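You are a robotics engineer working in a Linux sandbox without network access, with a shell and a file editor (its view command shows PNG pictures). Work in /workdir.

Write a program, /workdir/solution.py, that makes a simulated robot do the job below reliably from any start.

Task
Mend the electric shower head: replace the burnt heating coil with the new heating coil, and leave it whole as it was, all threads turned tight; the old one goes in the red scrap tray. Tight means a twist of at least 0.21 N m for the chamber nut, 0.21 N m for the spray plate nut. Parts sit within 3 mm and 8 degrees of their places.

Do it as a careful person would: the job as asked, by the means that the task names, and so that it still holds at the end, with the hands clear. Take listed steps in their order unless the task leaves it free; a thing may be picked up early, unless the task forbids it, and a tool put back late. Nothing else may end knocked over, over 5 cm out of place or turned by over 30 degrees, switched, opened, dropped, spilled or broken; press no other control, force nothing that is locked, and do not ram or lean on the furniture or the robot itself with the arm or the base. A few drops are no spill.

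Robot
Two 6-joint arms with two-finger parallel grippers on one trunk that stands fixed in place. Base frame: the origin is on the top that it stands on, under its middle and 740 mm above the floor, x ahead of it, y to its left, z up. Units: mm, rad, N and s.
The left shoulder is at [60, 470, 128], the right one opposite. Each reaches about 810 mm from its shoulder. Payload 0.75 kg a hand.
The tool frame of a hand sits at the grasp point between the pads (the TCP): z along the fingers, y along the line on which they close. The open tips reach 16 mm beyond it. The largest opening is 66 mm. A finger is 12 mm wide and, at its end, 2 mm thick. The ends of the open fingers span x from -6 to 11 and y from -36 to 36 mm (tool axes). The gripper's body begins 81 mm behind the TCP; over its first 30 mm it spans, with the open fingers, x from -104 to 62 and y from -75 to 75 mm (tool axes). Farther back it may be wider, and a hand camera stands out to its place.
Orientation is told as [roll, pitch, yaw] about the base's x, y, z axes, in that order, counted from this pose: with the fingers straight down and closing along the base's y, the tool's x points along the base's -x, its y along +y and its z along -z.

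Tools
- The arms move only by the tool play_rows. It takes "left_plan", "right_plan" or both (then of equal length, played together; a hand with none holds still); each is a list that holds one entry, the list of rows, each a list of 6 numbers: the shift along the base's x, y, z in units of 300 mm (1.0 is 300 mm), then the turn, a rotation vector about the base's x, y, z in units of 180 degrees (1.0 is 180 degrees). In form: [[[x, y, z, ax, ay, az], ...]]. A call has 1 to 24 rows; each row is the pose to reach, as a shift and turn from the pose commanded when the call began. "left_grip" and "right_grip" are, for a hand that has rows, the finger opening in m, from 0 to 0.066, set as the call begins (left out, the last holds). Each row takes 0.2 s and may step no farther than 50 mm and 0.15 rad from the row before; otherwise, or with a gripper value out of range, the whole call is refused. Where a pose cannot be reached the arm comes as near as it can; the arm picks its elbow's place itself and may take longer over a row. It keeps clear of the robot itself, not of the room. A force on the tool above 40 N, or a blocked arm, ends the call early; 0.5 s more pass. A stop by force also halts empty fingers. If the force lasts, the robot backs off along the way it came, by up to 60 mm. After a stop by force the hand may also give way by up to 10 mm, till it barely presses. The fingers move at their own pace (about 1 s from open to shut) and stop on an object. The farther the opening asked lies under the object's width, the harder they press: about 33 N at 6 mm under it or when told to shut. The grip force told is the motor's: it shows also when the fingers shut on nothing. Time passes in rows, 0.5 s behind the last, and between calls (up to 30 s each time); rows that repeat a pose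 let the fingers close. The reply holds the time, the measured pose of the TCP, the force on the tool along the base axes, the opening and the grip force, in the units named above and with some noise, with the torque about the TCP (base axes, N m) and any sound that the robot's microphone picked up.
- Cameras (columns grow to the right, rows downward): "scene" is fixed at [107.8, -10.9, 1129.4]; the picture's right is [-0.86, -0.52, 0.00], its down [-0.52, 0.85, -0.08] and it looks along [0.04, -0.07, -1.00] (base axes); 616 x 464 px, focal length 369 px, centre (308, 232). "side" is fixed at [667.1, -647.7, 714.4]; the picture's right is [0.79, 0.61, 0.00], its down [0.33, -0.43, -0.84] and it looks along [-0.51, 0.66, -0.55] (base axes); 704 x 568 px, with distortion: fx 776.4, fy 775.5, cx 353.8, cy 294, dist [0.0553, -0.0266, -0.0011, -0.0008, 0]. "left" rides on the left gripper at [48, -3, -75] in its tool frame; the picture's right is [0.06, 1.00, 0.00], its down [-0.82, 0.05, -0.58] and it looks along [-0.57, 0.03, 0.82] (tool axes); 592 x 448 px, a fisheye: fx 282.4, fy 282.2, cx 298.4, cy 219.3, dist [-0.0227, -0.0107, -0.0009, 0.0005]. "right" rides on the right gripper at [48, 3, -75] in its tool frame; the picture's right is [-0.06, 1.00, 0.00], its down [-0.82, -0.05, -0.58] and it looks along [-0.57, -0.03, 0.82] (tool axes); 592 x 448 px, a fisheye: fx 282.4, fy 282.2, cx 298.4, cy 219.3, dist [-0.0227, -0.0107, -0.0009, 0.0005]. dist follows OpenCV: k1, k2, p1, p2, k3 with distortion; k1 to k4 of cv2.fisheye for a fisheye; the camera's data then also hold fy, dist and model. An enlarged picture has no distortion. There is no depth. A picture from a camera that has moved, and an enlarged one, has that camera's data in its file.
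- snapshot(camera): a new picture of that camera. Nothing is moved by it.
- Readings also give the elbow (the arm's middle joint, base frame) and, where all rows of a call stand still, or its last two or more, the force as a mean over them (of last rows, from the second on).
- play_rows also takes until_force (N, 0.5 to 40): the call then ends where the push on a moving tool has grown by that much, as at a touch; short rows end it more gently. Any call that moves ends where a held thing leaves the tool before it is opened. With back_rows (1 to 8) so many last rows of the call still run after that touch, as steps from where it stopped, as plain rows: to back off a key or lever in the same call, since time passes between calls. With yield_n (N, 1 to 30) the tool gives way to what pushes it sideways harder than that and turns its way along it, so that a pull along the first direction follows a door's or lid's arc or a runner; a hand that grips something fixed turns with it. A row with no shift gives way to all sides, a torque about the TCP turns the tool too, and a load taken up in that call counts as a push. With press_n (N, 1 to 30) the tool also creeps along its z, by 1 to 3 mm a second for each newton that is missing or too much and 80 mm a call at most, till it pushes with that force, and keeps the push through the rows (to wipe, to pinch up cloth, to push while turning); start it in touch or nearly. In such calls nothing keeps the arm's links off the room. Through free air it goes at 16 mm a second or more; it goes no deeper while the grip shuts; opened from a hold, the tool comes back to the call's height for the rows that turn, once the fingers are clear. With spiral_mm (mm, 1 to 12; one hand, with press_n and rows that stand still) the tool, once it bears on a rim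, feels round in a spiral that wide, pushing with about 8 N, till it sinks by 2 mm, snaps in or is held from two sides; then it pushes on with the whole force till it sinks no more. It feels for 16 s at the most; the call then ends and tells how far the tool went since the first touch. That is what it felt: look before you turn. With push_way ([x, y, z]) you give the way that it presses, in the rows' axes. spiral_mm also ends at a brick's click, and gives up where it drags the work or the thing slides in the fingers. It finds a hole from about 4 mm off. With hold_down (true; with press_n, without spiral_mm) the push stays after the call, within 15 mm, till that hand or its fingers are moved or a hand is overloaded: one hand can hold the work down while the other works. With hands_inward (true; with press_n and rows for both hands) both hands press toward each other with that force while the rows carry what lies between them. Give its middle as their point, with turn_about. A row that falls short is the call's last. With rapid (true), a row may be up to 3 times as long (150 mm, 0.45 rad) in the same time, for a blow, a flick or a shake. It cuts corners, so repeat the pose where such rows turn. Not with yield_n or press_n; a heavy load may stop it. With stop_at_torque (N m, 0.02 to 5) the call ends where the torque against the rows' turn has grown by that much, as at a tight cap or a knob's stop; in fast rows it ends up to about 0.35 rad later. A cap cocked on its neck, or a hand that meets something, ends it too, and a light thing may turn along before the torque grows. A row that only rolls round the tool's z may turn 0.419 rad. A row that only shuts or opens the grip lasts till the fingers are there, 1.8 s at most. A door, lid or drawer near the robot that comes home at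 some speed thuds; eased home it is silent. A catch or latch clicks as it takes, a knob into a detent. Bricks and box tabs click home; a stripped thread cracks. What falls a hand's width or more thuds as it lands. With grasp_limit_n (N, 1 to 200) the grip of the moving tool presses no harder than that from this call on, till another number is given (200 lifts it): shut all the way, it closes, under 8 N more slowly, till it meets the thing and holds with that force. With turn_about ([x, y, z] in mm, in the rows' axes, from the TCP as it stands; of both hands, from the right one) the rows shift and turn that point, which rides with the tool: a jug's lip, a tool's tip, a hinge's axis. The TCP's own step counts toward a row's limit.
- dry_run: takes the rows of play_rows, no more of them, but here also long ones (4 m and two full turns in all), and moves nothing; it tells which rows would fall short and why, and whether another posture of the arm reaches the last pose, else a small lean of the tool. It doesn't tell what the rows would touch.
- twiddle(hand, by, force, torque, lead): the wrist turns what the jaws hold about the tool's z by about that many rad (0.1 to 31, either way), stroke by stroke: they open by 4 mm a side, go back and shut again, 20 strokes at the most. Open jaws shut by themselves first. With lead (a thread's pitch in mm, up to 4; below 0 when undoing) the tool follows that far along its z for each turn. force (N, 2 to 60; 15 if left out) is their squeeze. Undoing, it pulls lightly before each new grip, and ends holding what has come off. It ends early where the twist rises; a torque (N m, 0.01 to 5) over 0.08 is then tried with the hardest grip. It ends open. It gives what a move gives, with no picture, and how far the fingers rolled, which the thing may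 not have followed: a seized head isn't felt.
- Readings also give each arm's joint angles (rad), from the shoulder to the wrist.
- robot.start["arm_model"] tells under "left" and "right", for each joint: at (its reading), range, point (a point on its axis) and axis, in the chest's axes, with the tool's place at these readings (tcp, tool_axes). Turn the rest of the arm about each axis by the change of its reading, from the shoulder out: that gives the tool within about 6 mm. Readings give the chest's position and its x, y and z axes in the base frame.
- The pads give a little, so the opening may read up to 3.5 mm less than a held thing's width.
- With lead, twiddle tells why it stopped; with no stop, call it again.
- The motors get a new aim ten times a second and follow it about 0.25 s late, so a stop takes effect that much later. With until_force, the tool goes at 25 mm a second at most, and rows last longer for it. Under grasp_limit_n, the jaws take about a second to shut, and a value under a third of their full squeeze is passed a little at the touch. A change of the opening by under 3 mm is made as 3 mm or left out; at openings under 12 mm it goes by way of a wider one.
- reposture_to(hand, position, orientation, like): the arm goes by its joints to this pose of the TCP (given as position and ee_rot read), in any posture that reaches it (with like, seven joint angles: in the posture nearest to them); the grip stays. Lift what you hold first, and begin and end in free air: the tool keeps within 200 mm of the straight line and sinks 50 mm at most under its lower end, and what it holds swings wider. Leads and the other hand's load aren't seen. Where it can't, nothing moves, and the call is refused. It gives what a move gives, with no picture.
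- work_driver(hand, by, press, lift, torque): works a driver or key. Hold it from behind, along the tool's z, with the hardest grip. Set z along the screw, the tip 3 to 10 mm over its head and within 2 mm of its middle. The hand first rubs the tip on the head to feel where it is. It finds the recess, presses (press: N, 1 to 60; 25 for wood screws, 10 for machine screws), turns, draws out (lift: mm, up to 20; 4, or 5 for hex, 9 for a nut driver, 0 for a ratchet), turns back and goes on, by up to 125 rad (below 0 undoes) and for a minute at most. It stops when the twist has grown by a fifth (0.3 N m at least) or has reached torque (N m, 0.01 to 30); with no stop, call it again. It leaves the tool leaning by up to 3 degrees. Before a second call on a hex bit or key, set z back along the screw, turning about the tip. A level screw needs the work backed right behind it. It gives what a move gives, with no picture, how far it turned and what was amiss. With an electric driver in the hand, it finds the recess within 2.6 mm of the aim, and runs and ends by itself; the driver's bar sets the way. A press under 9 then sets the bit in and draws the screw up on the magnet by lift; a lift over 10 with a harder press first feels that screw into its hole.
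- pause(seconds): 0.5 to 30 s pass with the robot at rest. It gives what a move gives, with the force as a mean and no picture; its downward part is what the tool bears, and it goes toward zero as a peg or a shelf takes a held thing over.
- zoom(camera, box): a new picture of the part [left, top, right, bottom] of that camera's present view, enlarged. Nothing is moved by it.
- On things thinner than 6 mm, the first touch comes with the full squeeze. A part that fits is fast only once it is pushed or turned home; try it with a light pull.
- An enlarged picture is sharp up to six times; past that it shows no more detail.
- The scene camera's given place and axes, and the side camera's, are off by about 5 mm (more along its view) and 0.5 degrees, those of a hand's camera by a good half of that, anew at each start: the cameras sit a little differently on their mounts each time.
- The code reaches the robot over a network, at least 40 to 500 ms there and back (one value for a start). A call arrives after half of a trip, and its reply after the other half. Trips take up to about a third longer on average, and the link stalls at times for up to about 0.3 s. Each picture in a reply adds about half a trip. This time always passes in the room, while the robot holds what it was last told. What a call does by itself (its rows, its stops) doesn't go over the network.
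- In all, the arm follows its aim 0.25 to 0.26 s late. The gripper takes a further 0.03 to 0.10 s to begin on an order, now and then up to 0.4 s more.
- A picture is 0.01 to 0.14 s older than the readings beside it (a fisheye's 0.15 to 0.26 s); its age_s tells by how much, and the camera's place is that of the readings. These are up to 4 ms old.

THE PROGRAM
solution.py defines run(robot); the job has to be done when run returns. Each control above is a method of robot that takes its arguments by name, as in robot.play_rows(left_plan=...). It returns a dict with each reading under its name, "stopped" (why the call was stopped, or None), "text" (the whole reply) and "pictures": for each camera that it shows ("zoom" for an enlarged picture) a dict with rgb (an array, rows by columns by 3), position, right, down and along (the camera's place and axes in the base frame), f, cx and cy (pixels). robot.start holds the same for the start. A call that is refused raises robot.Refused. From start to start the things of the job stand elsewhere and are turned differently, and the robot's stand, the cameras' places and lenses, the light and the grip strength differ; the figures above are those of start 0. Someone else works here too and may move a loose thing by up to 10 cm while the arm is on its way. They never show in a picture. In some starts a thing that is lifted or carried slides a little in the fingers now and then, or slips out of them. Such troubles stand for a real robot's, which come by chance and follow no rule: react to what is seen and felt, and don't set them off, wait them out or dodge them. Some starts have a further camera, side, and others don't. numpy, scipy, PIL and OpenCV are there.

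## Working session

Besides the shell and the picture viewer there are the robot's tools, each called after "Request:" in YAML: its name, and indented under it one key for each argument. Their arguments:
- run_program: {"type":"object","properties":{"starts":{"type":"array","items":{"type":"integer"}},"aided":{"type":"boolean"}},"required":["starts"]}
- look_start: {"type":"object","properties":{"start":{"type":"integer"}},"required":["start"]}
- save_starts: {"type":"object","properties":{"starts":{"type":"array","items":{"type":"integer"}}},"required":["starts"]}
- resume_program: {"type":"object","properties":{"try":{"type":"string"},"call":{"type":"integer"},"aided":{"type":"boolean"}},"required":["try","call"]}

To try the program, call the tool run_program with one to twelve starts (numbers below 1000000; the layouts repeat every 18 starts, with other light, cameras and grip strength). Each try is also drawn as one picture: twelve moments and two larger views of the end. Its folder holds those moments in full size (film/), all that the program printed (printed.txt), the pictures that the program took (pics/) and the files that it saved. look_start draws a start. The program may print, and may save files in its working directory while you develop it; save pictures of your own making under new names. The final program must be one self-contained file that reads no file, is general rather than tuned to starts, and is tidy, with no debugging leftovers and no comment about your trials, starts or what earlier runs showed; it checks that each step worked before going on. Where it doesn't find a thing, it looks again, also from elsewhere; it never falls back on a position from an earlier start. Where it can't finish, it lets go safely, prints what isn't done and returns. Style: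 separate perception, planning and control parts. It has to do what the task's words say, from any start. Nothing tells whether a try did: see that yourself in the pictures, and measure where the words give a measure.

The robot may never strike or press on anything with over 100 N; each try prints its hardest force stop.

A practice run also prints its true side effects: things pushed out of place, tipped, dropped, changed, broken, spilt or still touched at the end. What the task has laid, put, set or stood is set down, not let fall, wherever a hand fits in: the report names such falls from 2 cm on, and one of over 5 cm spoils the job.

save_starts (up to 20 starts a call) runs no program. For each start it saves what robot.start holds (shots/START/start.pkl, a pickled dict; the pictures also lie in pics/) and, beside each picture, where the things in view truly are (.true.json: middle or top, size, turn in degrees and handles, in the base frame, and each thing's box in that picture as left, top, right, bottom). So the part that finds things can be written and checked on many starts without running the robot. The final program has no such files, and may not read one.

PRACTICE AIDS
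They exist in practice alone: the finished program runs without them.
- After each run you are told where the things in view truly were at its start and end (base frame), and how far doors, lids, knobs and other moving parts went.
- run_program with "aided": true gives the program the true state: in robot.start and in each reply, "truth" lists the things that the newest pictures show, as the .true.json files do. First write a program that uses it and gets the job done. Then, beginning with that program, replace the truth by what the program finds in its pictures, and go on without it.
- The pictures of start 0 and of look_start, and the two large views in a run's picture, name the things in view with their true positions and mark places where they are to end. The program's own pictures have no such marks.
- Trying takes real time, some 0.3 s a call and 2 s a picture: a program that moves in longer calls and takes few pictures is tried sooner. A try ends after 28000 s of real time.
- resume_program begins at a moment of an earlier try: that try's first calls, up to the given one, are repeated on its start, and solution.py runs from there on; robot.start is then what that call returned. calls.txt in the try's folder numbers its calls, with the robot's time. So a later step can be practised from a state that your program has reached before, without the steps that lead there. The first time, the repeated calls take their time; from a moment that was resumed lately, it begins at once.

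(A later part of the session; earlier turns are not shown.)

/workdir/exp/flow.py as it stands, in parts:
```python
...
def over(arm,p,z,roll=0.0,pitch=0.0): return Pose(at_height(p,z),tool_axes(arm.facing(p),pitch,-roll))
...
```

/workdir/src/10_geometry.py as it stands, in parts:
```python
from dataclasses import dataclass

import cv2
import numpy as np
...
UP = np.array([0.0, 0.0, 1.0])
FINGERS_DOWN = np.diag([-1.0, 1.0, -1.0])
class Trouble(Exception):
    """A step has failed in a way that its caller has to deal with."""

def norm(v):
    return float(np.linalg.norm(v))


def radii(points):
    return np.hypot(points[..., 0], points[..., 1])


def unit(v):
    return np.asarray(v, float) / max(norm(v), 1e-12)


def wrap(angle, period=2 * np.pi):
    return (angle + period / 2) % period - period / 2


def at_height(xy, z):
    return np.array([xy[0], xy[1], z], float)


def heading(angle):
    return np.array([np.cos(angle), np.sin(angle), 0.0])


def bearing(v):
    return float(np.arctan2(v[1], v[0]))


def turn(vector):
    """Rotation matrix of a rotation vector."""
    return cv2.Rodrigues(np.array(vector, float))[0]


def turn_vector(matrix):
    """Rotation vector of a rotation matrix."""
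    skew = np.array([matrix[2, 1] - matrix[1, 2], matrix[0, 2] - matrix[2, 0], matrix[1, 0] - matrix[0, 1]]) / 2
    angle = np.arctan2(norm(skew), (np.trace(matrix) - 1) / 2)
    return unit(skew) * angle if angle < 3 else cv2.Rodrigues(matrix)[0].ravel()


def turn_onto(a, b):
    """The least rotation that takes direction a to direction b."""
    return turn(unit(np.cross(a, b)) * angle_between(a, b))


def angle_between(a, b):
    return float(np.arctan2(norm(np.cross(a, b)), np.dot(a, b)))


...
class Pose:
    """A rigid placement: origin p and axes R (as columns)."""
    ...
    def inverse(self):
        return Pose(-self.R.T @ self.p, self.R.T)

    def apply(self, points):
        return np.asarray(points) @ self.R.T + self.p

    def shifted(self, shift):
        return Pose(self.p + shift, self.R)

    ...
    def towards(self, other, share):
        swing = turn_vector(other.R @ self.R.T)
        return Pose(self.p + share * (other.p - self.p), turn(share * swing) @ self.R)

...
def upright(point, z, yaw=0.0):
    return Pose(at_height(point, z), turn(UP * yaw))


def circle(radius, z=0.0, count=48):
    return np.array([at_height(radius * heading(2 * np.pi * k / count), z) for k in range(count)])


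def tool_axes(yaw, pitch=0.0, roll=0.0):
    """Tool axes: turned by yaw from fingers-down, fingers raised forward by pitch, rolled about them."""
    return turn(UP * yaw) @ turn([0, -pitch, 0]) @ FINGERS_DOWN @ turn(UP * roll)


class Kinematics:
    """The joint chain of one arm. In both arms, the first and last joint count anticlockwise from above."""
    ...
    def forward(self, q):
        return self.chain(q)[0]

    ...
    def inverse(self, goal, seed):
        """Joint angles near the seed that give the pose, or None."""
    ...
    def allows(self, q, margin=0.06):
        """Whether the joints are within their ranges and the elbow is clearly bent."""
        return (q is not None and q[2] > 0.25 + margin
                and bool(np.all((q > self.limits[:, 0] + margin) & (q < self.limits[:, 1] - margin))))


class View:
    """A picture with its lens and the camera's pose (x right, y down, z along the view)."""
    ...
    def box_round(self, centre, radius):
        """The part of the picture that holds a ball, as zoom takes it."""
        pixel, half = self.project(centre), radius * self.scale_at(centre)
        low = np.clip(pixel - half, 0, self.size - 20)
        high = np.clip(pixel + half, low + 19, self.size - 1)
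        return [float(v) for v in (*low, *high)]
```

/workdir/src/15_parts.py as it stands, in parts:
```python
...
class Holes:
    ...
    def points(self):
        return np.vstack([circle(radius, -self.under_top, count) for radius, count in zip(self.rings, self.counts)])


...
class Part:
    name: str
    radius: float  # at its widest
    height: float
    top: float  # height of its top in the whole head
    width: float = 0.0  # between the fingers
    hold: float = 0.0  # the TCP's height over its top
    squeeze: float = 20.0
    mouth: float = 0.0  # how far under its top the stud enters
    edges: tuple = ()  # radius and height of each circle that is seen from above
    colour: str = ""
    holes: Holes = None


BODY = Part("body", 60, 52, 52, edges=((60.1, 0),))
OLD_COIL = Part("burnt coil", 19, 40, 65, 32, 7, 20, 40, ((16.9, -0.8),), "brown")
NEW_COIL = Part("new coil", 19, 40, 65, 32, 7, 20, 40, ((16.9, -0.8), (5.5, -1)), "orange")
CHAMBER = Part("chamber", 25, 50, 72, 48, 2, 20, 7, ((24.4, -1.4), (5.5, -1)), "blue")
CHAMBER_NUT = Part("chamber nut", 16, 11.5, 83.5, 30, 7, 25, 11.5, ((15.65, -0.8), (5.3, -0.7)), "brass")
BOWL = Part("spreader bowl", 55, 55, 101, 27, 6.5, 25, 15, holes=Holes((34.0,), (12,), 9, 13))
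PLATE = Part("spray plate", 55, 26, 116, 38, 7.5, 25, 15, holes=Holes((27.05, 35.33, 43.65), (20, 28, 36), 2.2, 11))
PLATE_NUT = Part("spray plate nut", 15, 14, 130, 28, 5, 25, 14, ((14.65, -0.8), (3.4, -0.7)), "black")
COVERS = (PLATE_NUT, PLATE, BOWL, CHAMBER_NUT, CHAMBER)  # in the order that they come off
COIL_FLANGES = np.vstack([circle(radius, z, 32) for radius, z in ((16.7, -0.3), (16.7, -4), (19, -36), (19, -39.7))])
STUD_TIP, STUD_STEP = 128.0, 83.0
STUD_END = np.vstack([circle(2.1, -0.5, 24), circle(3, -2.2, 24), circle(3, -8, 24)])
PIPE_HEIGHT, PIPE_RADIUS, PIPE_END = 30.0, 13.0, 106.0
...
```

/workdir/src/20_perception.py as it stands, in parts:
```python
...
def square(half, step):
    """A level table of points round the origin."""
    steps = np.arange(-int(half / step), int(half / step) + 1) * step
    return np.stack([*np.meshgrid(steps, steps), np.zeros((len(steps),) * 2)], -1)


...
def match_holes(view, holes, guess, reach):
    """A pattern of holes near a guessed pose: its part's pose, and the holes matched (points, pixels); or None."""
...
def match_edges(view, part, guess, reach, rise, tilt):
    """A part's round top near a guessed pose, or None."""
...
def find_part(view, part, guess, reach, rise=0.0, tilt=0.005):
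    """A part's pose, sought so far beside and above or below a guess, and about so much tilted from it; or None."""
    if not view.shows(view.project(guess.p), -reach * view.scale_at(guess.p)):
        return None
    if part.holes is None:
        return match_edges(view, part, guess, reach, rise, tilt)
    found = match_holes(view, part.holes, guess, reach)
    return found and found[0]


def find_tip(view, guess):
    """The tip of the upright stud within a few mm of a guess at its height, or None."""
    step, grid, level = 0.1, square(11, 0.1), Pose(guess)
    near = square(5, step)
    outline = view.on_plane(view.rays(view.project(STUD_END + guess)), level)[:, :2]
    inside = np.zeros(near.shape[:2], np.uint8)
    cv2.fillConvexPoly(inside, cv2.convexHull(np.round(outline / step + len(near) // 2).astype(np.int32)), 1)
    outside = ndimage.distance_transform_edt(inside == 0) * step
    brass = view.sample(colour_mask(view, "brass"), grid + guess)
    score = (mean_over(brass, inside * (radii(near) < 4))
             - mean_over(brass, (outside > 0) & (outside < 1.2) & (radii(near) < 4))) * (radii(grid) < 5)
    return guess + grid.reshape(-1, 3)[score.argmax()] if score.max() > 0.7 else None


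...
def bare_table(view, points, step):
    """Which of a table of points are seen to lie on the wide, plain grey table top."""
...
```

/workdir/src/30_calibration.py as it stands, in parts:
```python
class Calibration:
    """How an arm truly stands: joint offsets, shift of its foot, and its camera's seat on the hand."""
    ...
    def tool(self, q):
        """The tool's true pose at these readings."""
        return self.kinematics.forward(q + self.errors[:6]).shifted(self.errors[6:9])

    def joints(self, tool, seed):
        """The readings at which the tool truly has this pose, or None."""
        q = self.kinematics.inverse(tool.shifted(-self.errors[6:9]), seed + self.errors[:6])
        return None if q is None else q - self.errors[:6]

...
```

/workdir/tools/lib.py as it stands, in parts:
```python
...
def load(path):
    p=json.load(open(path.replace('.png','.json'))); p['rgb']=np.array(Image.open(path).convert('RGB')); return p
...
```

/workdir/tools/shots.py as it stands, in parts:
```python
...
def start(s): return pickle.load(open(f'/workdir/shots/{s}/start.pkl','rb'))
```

```bash
cd /workdir && python3 - <<'E'
p='src/20_perception.py'; s=open(p).read()
old=s[s.index("    if part.holes is None:\n        return match_edges"):s.index("def find_tip")]
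new='''    if part.holes is None:
        pose = match_edges(view, part, guess, reach, rise, tilt)
    else:
        pose = (match_holes(view, part.holes, guess, reach) or [None])[0]
    if pose is None or abs(np.dot(pose.p - guess.p, guess.axis)) > rise + 8:
        return None
    return pose if angle_between(pose.axis, guess.axis) < 0.3 else None


'''
s=s.replace(old,new)
open(p,'w').write(s)
p='src/15_parts.py'; s=open(p).read()
s=s.replace("""    holes: Holes = None

""","""    holes: Holes = None
    thread: float = 0.0  # how far a nut travels on its thread, at 1 mm a turn

""")
s=s.replace("""((15.65, -0.8), (5.3, -0.7)), "brass")""","""((15.65, -0.8), (5.3, -0.7)), "brass", thread=5.3)""")
s=s.replace("""((14.65, -0.8), (3.4, -0.7)), "black")""","""((14.65, -0.8), (3.4, -0.7)), "black", thread=6)""")
s=s.replace("STUD_TIP, STUD_STEP = 128.0, 83.0","STUD_TIP, STUD_STEP, STUD_WIDTH = 128.0, 83.0, 6.0")
open(p,'w').write(s)
p='src/10_geometry.py'; s=open(p).read()
s=s.replace("from dataclasses import dataclass\n","from dataclasses import dataclass\nfrom functools import partial\n")
s=s.replace('''def norm(v):''','''def require(condition, complaint):
    if not condition:
        raise Trouble(complaint)


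def norm(v):''',1)
open(p,'w').write(s)
E
cat > src/40_planning.py <<'E'


# =============================================================================
# Planning: where things go, and how the hands stand to them
# =============================================================================

BENCH_MIDDLE, BENCH_HALF = np.array([150.0, 0.0, 0.0]), 420.0
POLE_RADIUS = 22.0  # the robot's camera pole, at the origin
HAND_BALLS, HAND_BALL_RADIUS = np.array([[0, -50, -96], [0, 50, -96], [-82, 0, -115], [48, 0, -75]]), 32.0
SIGHT_HEIGHT, TRAVEL_HEIGHT = 168.0, 190.0

# Back from the stud, height, roll, pitch and sideways lean of each look that calibrates an arm
SURVEY_STANCES = ((20, 190, 0, 0, 0), (0, 170, 2.2, 0, 0), (0, 170, -2.2, 0, 0), (0, 175, 0, 0.3, 0),
                  (20, 175, 0, -0.2, 0), (0, 175, 0, 0, 0.3), (0, 175, 0, 0, -0.2))


class Bench:
    """A map of where the table top is bare."""

    STEP = 4.0

    def __init__(self):
        self.points = square(BENCH_HALF, self.STEP) + BENCH_MIDDLE
        self.bare = np.zeros(self.points.shape[:2], bool)

    def take_in(self, view):
        seen_steeply = radii(self.points - view.pose.p) < 0.65 * view.pose.p[2]
        self.bare |= bare_table(view, self.points, self.STEP) & seen_steeply

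    def _at(self, layer, points):
        cells = np.moveaxis((points - self.points[0, 0])[..., 1::-1], -1, 0) / self.STEP
        return ndimage.map_coordinates(layer.astype(float), cells, order=0)

    def surrounds(self, point):
        """Whether something there would stand on the table, rather than on the floor or in the leaflet."""
        return self._at(self.bare, circle(100) + point).mean() > 0.2

    def free_spot(self, arm, radius, near, obstacles):
        """A bare spot in easy reach, clear of the obstacles (point, radius), and with room for the hand over it."""
        room = ndimage.distance_transform_edt(np.pad(self.bare, 1))[1:-1, 1:-1] * self.STEP
        offsets = self.points - at_height(arm.shoulder, 0)
        reach = radii(offsets)
        outward = offsets / np.maximum(reach, 1)[..., None]
        free = (room > radius + 12) & (reach > 200) & (reach < 410) & (radii(self.points) > 190)
        for point, size in obstacles:
            free &= radii(self.points - point) > max(radius, 40) + max(size, 40) + 12
        cost = radii(self.points - near)
        for ahead, aside in ((110, 0), (0, 80), (0, -80), (0, 140), (0, -140)):
            under_hand = self.points + ahead * outward + aside * np.cross(UP, outward)
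            cost += np.maximum(30 - self._at(room, under_hand), 0)
        require(free.any(), "there is no free spot on the table")
        return self.points[free][cost[free].argmin()]


def pole_gap(tool):
    return radii(tool.apply(HAND_BALLS)).min() - POLE_RADIUS - HAND_BALL_RADIUS


def passing_height(part):
    """The TCP's height at which a held part passes over the stud."""
    return STUD_TIP + part.height + part.hold + 14


def viewpoint(arm, point, z):
    """The hand upright at a height, as near over a point as the pole and the arm's length let it."""
    point = heading(bearing(point)) * max(radii(point), 150)
    reach = np.clip(radii(point - arm.shoulder), 150, np.sqrt(588 ** 2 - (z + 72) ** 2))
    return arm.over(arm.shoulder + reach * heading(arm.facing(point)), z)


def survey_stance(arm, stud, back, z, pitch, lean):
    outward = heading(arm.facing(stud))
    place = viewpoint(arm, stud - back * outward, max(z, 220)).p
    away_from_pole = -np.sign(arm.shoulder[1])
    return Pose(at_height(place, z), turn(outward * lean * away_from_pole) @ arm.over(place, z, pitch=pitch).R)


def work_site(home, holder):
    """Where the head (stud and pipe) is to stand: between the arms, with its pipe toward the one that holds it."""
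    stud = np.array([np.clip(home.p[0], 160, 195), -10 * np.sign(holder.shoulder[1]), 0])
    return upright(stud, 0, holder.facing(stud) + np.pi)


def holder_lane(site):
    """The ground (point, radius) that the holding hand needs, from the head to its wrist."""
    return [(site.p, 95), *((site.apply([along, 0, 0]), 72) for along in (110, 160, 210))]


def pipe_grip(arm, head):
    return arm.over(head.apply([96, 0, 0]), PIPE_HEIGHT + 6, pitch=np.radians(60))


def stud_grip(arm, head):
    return arm.over(head.p - 6 * heading(arm.facing(head.p)), STUD_TIP - 11, pitch=np.radians(82))


def plan_arc(shoulder, start, goal):
    """Poses from start to goal that swing about the shoulder at the shorter reach of the two."""
    inner = min((start, goal), key=lambda pose: radii(pose.p - shoulder))
    first, last, own = (bearing(pose.p - shoulder) for pose in (start, goal, inner))
    if abs(last - first) < 0.15:
        return [goal]
    swings = [Pose(shoulder, turn(UP * (facing - own))) * Pose(-shoulder)
              for facing in np.linspace(first, last, 2 + int(abs(last - first) / 0.25))]
    return [swing * inner for swing in swings[1:]] if inner is goal and False else [*(s * inner for s in swings), goal]


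def plan_carry(arm, start, goal, z):
    """Tool poses that take the head by its middle round the pole, and turn it on the way."""
    twist, sweep = wrap(goal.yaw - start.yaw), wrap(bearing(goal.p) - bearing(start.p))
    even_roll = (arm.facing(goal.p) - arm.facing(start.p) - twist) / 2

    def way(roll):
        return [Pose(at_height(heading(bearing(start.p) + share * sweep)
                               * ((1 - share) * radii(start.p) + share * radii(goal.p)), z),
                     turn(UP * twist * share) @ arm.over(start.p, z, roll).R) for share in np.linspace(0, 1, 7)]

    return max((way(even_roll + extra) for extra in (0, 0.4, -0.4, 0.8, -0.8)),
               key=lambda poses: min(25, *map(pole_gap, poses)))


def plan_coil_move(arm, coil, spot):
    """Tool poses at which to take the new coil and to set it down at a spot: upright, or a stage nearer to that.
    A lying coil is first laid across the arm; from there the hand can tip it up by leaning over sideways."""
    middle = coil.apply([0, 0, -0.42 * NEW_COIL.height]) + 3 * UP
    outward = heading(arm.facing(middle))
    lengthwise = unit(at_height(coil.axis, 0)) if coil.tilt < 2.7 else np.cross(UP, outward)
    hinge = np.cross(lengthwise, UP)
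    if coil.tilt < 0.8:
        take = Pose(coil.apply(UP * NEW_COIL.hold), turn_onto(UP, coil.axis) @ arm.over(coil.p, 0).R)
        axes = arm.over(spot, 0).R
    elif abs(hinge @ outward) > 0.93 and (radii(middle - spot) < 40 or coil.tilt >= 2.7):
        across = tool_axes(bearing(-lengthwise))
        take, axes = Pose(middle, turn(-0.78 * hinge) @ across), turn(0.64 * hinge) @ across
    else:
        roll = wrap(bearing(lengthwise) - bearing(outward), np.pi)
        take, axes = arm.over(middle, middle[2], roll), arm.over(spot, 0, np.copysign(np.pi / 2, roll)).R
    lowest = (Pose(np.zeros(3), axes) * take.inverse() * coil).apply(COIL_FLANGES)[:, 2].min()
    return take, Pose(at_height(spot, -lowest), axes)
E
python3 - <<'E'
p='/workdir/src/40_planning.py'; s=open(p).read()
s=s.replace("    return [swing * inner for swing in swings[1:]] if inner is goal and False else [*(s * inner for s in swings), goal]\n","    arc = [swing * inner for swing in swings]\n    return arc if inner is goal else [*arc[1:], goal]\n")
open(p,'w').write(s)
E
```

```text
(no output)
```

```bash
cd /workdir && cat > src/50_arm.py <<'E'


# =============================================================================
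# Control: one arm
# =============================================================================

OPEN, FULL_SQUEEZE = 66.0, 200.0
LATTICE = np.mgrid[-1:1:13j, -1:1:13j, -1:1:13j].reshape(3, -1).T


class Arm:
    """Moves a hand to true poses, allowing for the calibration and for the joints' friction."""

    # Reading less aim of each joint after it has moved forward, and backward; refined as the arm works.
    SLACK = np.array([[-2, 4, 4, -2, -6, -2], [2, 21, 18, 2, 1, 2]]) / 1000
    SLACK_DRIFT = np.array([18, 25, 20, 10, 12, 12]) / 1000
    STIFFNESS = np.array([43, 175, 175, 10, 37, 9]) * 1e3  # N mm / rad
    REST = 4  # rows that the joints need to creep to their place

    def __init__(self, robot, side):
        start = robot.start
        self.robot, self.side = robot, side
        self.kinematics = Kinematics(start["arm_model"][side], np.array(start["chest position"]))
        self.shoulder = self.kinematics.points[1]
        self.lens = View(start["pictures"][side])
        self.calibration = Calibration(self.kinematics, self.kinematics.home.inverse() * self.lens.pose)
        self.slack, self.heard = self.SLACK.copy(), ""
        self.load = self.grasp = None  # the part in the hand, and its pose in the tool's frame
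        self._read(start)
        self.aim, self.aim_exact = self.q - self.slack.mean(0), False

    def _ask(self, control, **arguments):
        try:
            return getattr(self.robot, control)(**arguments)
        except self.robot.Refused as refusal:
            raise Trouble(f"the robot refuses: {refusal}") from refusal

    def _read(self, reply):
        roll, pitch, yaw = reply[self.side + "_ee_rot"]
        told = Pose(reply[self.side + "_position"],
                    turn([0, 0, yaw]) @ turn([0, pitch, 0]) @ turn([roll, 0, 0]) @ FINGERS_DOWN)
        self.q = self._joints_at(told, self.kinematics.angles(reply[self.side + "_joint angles"]))
        self.width = reply[self.side + "_width"]
        self.twist = float(np.dot(reply[self.side + "_ft_torque"], told.axis))
        self.stopped = reply.get("stopped") or ("out of reach" if "out of reach" in reply.get("text", "") else "")
        self.heard += str(reply.get("heard", ""))

    def _joints_at(self, told, seed):
        q = self.kinematics.inverse(told, seed)
        return q if q is not None and np.abs(q - seed).max() < 0.08 else seed

    # --- poses

    @property
    def pose(self):
        return self.calibration.tool(self.q)

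    @property
    def pitch(self):
        return angle_between(self.pose.axis, -UP)

    def facing(self, point):
        """The yaw at which the hand faces away from its shoulder."""
        return bearing(point - self.shoulder)

    def over(self, point, z, roll=0.0, pitch=0.0):
        """The hand over a point, facing away from its shoulder, then rolled anticlockwise from above."""
        return Pose(at_height(point, z), tool_axes(self.facing(point), pitch, -roll))

    def plumb(self, point):
        """The hand at a point, fingers straight down, and rolled as it is now."""
        return Pose(point, turn_onto(self.pose.axis, -UP) @ self.pose.R)

    def posture(self, goal, wrist):
        """Joint readings for a pose, with the wrist bent down (1) or up (-1)."""
        q = self.calibration.joints(goal, np.array([self.facing(goal.p), -0.2, 2.0, 0, 0.9 * wrist, 0]))
        require(self.kinematics.allows(q) and abs(q[3]) < 1.5, f"the {self.side} hand can't reach {goal.p.round()}")
        return q

    # --- pictures

    def look(self, box=None):
        """A picture of the hand's camera, or of a part of it enlarged, with the camera's true pose."""
        if box is None:
            view = View(self._ask("snapshot", camera=self.side)["pictures"][self.side])
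        else:
            view = View(self._ask("zoom", camera=self.side, box=box)["pictures"]["zoom"])
        self.q = self._joints_at(view.pose * self.calibration.told_mount.inverse(), self.q)
        view.pose = self.pose * self.calibration.mount
        return view

    def look_at(self, centre, radius):
        """An enlarged picture of a ball."""
        self.lens.pose = self.pose * self.calibration.mount
        return self.look(self.lens.box_round(centre, radius))

    def sight(self, part, guess, reach, rise=0.0, tilt=0.005):
        return find_part(self.look_at(guess.p, part.radius + reach + 8), part, guess, reach, rise, tilt)

    # --- rows

    def _in_rows(self, aims):
        """The aims, with more between them where a step is too long for one row."""
        rows = []
        for before, after in zip([self.aim, *aims], aims):
            here, there = self.kinematics.forward(before), self.kinematics.forward(after)
            longest_turn = 0.41 if np.array_equal(before[:5], after[:5]) else 0.14
            count = max(norm(there.p - here.p) / 45, norm(turn_vector(there.R @ here.R.T)) / longest_turn, 1)
            rows += list(np.linspace(before, after, int(np.ceil(count)) + 1)[1:])
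        return rows

    def play(self, aims, grip=None, **options):
        """Play joint aims as rows; tells whether all of them ran."""
        aims = self._in_rows(aims)
        if grip is not None:
            options[self.side + "_grip"] = float(np.clip(grip, 0, OPEN)) / 1000
        for first in range(0, len(aims), 24):
            origin, batch = self.kinematics.forward(self.aim), aims[first:first + 24]
            rows = [np.r_[(pose.p - origin.p) / 300, turn_vector(pose.R @ origin.R.T) / np.pi].tolist()
                    for pose in map(self.kinematics.forward, batch)]
            self._read(self._ask("play_rows", **{self.side + "_plan": [rows]}, **options))
            if self.stopped:
                self.aim, self.aim_exact = self.q, False
                return False
            self.aim = batch[-1]
        return True

    def restate_aim(self):
        """Give the aim as a pose of its own: rows count from the last command, which a stop leaves unknown."""
        pose = self.kinematics.forward(self.aim)
        R = pose.R @ FINGERS_DOWN
        angles = np.array([np.arctan2(R[2, 1], R[2, 2]), -np.arcsin(R[2, 0]), np.arctan2(R[1, 0], R[0, 0])])
        self.aim_exact = True
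        with suppress(Trouble):
            self._read(self._ask("reposture_to", hand=self.side, position=pose.p.tolist(), orientation=angles.tolist(),
                                 like=np.insert(self.aim * self.kinematics.signs, 2, 0).tolist()))

    def _learn_slack(self, ways):
        """Take in how far the joints trail after they were driven forward (1), backward (-1) or not (0)."""
        trail, width = self.q - self.aim, self.SLACK[1] - self.SLACK[0]
        low = np.where(ways == 0, np.clip(self.slack[0], trail - 1.6 * width, trail), trail - width * (ways < 0))
        high = np.where(ways == 0, np.clip(self.slack[1], trail, trail + 1.6 * width), trail + width * (ways > 0))
        self.slack = np.clip([low, high], self.SLACK - self.SLACK_DRIFT, self.SLACK + self.SLACK_DRIFT)

    # --- moves

    def _follow(self, path, grip=None, rest=False, touching=False):
        """Run along joint readings, each joint's aim leading it by its slack."""
        trail, aims = path[0] - self.aim, []
        for before, after in zip(path, path[1:]):
            trail = np.clip(trail - 6 * (after - before), *self.slack)
            aims.append(after - trail)
        done = self.play(aims + aims[-1:] * (self.REST * rest), grip)
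        require(done or touching, f"the {self.side} hand was stopped: {self.stopped}")
        if rest and not touching:
            ways = (trail <= self.slack[0]) * 1 - (trail >= self.slack[1])
            self._learn_slack(np.where(np.abs(path[-1] - path[max(-4, -len(path))]) > 0.006, ways, 0))

    def move(self, *poses, pace=25.0, **options):
        """Go along straight lines through the poses, pace mm a row."""
        origin, path = self.pose, [self.q]
        for goal in poses:
            swing = norm(turn_vector(goal.R @ origin.R.T))
            count = int(np.ceil(max(norm(goal.p - origin.p) / pace, swing / min(0.11, pace / 80), 1)))
            for k in range(1, count + 1):
                q = self.calibration.joints(origin.towards(goal, k / count), path[-1])
                require(self.kinematics.allows(q, -0.04) and np.abs(q - path[-1]).max() < 0.6,
                        f"the {self.side} hand can't reach {goal.p.round()}")
                path.append(q)
            origin = goal
        self._follow(path, **options)

    def swing(self, q):
        """Go by the joints to these readings."""
        here, there = self.pose, self.calibration.tool(q)
        count = max(norm(there.p - here.p) / 28, norm(turn_vector(there.R @ here.R.T)) / 0.1,
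                    np.abs(q - self.q)[:5].max() / 0.11, 1)
        self._follow(list(np.linspace(self.q, q, int(np.ceil(count)) + 1)))

    def roll(self, to, step=0.4, wait=0, hold=0, **options):
        """Turn the last joint alone to an aim, with so many still rows before and after."""
        count = max(1, int(np.ceil(abs(to - self.aim[5]) / step)))
        angles = [*[self.aim[5]] * wait, *np.linspace(self.aim[5], to, count + 1)[1:], *[to] * hold]
        return self.play([np.r_[self.aim[:5], angle] for angle in angles], **options)

    def nudge(self, goal, point=np.zeros(3), height_weight=0.5, touching=False):
        """A small, exact step of a point of the tool. The aim is only shifted: the arm takes turns inexactly."""
        pose, jacobian = self.kinematics.jacobian(self.q + self.calibration.errors[:6])
        levers = jacobian[:3] + np.cross(jacobian[3:].T, pose.R @ point).T
        per_shift = np.linalg.inv(jacobian)[:, :3]
        miss = goal.apply(point) - self.pose.apply(point)
        lean = turn_vector(turn_onto(pose.axis, goal.axis))
        across_tool = np.eye(3) - np.outer(pose.axis, pose.axis)
        shift = miss
        for spread in (9.0, 3.0, 1.0, 0.3):
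            shifts = shift + spread * LATTICE
            aims = self.aim + shifts @ per_shift.T
            steps = np.clip(self.q, aims + self.slack[0], aims + self.slack[1]) - self.q
            cost = ((((steps @ levers.T - miss) * [1, 1, height_weight]) ** 2).sum(1)
                    + (((steps @ jacobian[3:].T @ across_tool - lean) * 20) ** 2).sum(1) + 1e-3 * (shifts ** 2).sum(1))
            shift = shifts[cost.argmin()]
        aim = self._joints_at(self.kinematics.forward(self.aim).shifted(shift), self.aim + per_shift @ shift)
        before = self.q
        require(self.play([aim] * (1 + self.REST)), f"the {self.side} hand was stopped: {self.stopped}")
        if not touching:
            self._learn_slack(np.where(np.abs(self.q - before) > 0.002, np.sign(self.q - before), 0))

    def settle(self, goal, across=0.8, height=1.3, tries=4, point=np.zeros(3)):
        """Correct the pose until a point of the tool is where the goal has it, or nearly."""
        for _ in range(tries):
            miss = goal.apply(point) - self.pose.apply(point)
            if norm(miss) > 8 or angle_between(self.pose.axis, goal.axis) > 0.025:
                self.move(goal, pace=8, rest=True)
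            elif radii(miss) > across or abs(miss[2]) > height:
                self.nudge(goal, point, across / height)
            else:
                break

    def reach(self, goal, **tolerances):
        """Go the last short way to a pose, exactly."""
        self.move(goal, pace=8, rest=True)
        self.settle(goal, **tolerances)
        require(norm(goal.p - self.pose.p) < 5, f"something is in the {self.side} hand's way")

    def rise(self, z, pace=12):
        if self.pose.p[2] < z - 4:
            self.move(Pose(at_height(self.pose.p, z), self.pose.R), pace=pace)

    def travel(self, goal, top=TRAVEL_HEIGHT):
        """Go up to a height, across, and down to the goal. An empty hand opens on the way."""
        turned = norm(turn_vector(goal.R @ self.pose.R.T)) > 0.05
        if norm(goal.p - self.pose.p) < 4 and not turned and self.aim_exact:
            return
        if radii(goal.p - self.pose.p) < 25 and not turned:
            top = goal.p[2]
        self.rise(top)
        if not self.aim_exact:
            self.restate_aim()
        if abs(self.aim[5]) > 1.7:
            self.roll(0)
        above = Pose(at_height(goal.p, max(top, goal.p[2])), goal.R)
        descends = above.p[2] > goal.p[2] + 1
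        self.move(*plan_arc(self.shoulder, self.pose, above), pace=30, rest=not descends,
                  grip=None if self.load else OPEN)
        if descends:
            self.move(goal, pace=12, rest=True)

    def _folded(self, facing):
        return self.over(self.shoulder + 240 * heading(facing), 320)

    def retire(self, facing):
        """Draw the arm back and up, out of the way, to face one way."""
        if self.q[4] < 0.15:
            present = self.facing(self.pose.p)
            self.swing(self.posture(self.over(self.pose.p - 20 * heading(present), self.pose.p[2] + 72,
                                              pitch=self.pitch), -1))
            self.swing(self.posture(self._folded(present), 1))
        self.travel(self._folded(facing))

    def reach_from_side(self, goal):
        """Go to a pose with the fingers raised well forward, which takes the wrist over to its other side."""
        facing = self.facing(goal.p)
        self.retire(facing)
        self.swing(self.posture(goal.shifted(72 * UP - 20 * heading(facing)), -1))
        self.move(goal.shifted(28 * UP), pace=12, rest=True)
        self.reach(goal, across=1.5, height=2, tries=3)

    def bear_down(self, force, start=None):
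        """Press straight down (pull up, if negative) with about this force, from these readings."""
        q = self.q if start is None else start
        aim = q - self.slack.mean(0) - self.kinematics.jacobian(q)[1][2] * force / self.STIFFNESS
        aim[[0, 3, 5]] = self.aim[[0, 3, 5]]
        count = 2 + int(norm(self.kinematics.forward(aim).p - self.kinematics.forward(self.aim).p) / 10)
        return self.play([*np.linspace(self.aim, aim, count + 1)[1:], aim])

    def lower(self, z):
        """Go straight down to a height, or until something is in the way."""
        start = self.pose
        for height in np.linspace(start.p[2], z, 2 + int(max(start.p[2] - z, 0) / 8))[1:]:
            self.move(Pose(at_height(start.p, height), start.R), pace=4, touching=True)
            if self.stopped or self.pose.p[2] > height + 8:
                break

    # --- fingers

    def grip(self, opening, **options):
        """Set the fingers' opening with the hand at rest."""
        self.play([self.aim], opening, **options)
        for _ in range(4):
            before = self.width
            if abs(before - opening) < 1.5:
                break
            self.play([self.aim] * 2)
            if abs(self.width - before) < 0.3:
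                break

    def holds(self, width):
        return abs(self.width - width) < min(5.5, width / 2)

    def clasp(self, width, squeeze=FULL_SQUEEZE):
        self.grip(0, grasp_limit_n=float(squeeze))
        require(self.holds(width), f"the {self.side} hand has missed its grip")

    def take(self, part, place, grip=None):
        """Grip a part that has this pose: from straight above, unless a pose of the tool is given."""
        self.reach(grip or self.over(place.p, place.p[2] + part.hold))
        self.clasp(part.width, part.squeeze)
        self.load, self.grasp = part, self.pose.inverse() * place

    def check_load(self):
        require(self.holds(self.load.width), f"the {self.load.name} has slipped out")

    def let_go(self):
        self.load = None
        if self.width < OPEN - 2:
            self.grip(OPEN)
E
sed -i 's/^from dataclasses import dataclass$/from contextlib import suppress\nfrom dataclasses import dataclass/' src/10_geometry.py; head -12 src/10_geometry.py
```

```text
from contextlib import suppress
from dataclasses import dataclass
from functools import partial

import cv2
import numpy as np
from scipy import ndimage, signal
from scipy.optimize import least_squares
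from scipy.spatial import cKDTree

# =============================================================================
# Geometry (mm, rad; base frame unless told otherwise)
```

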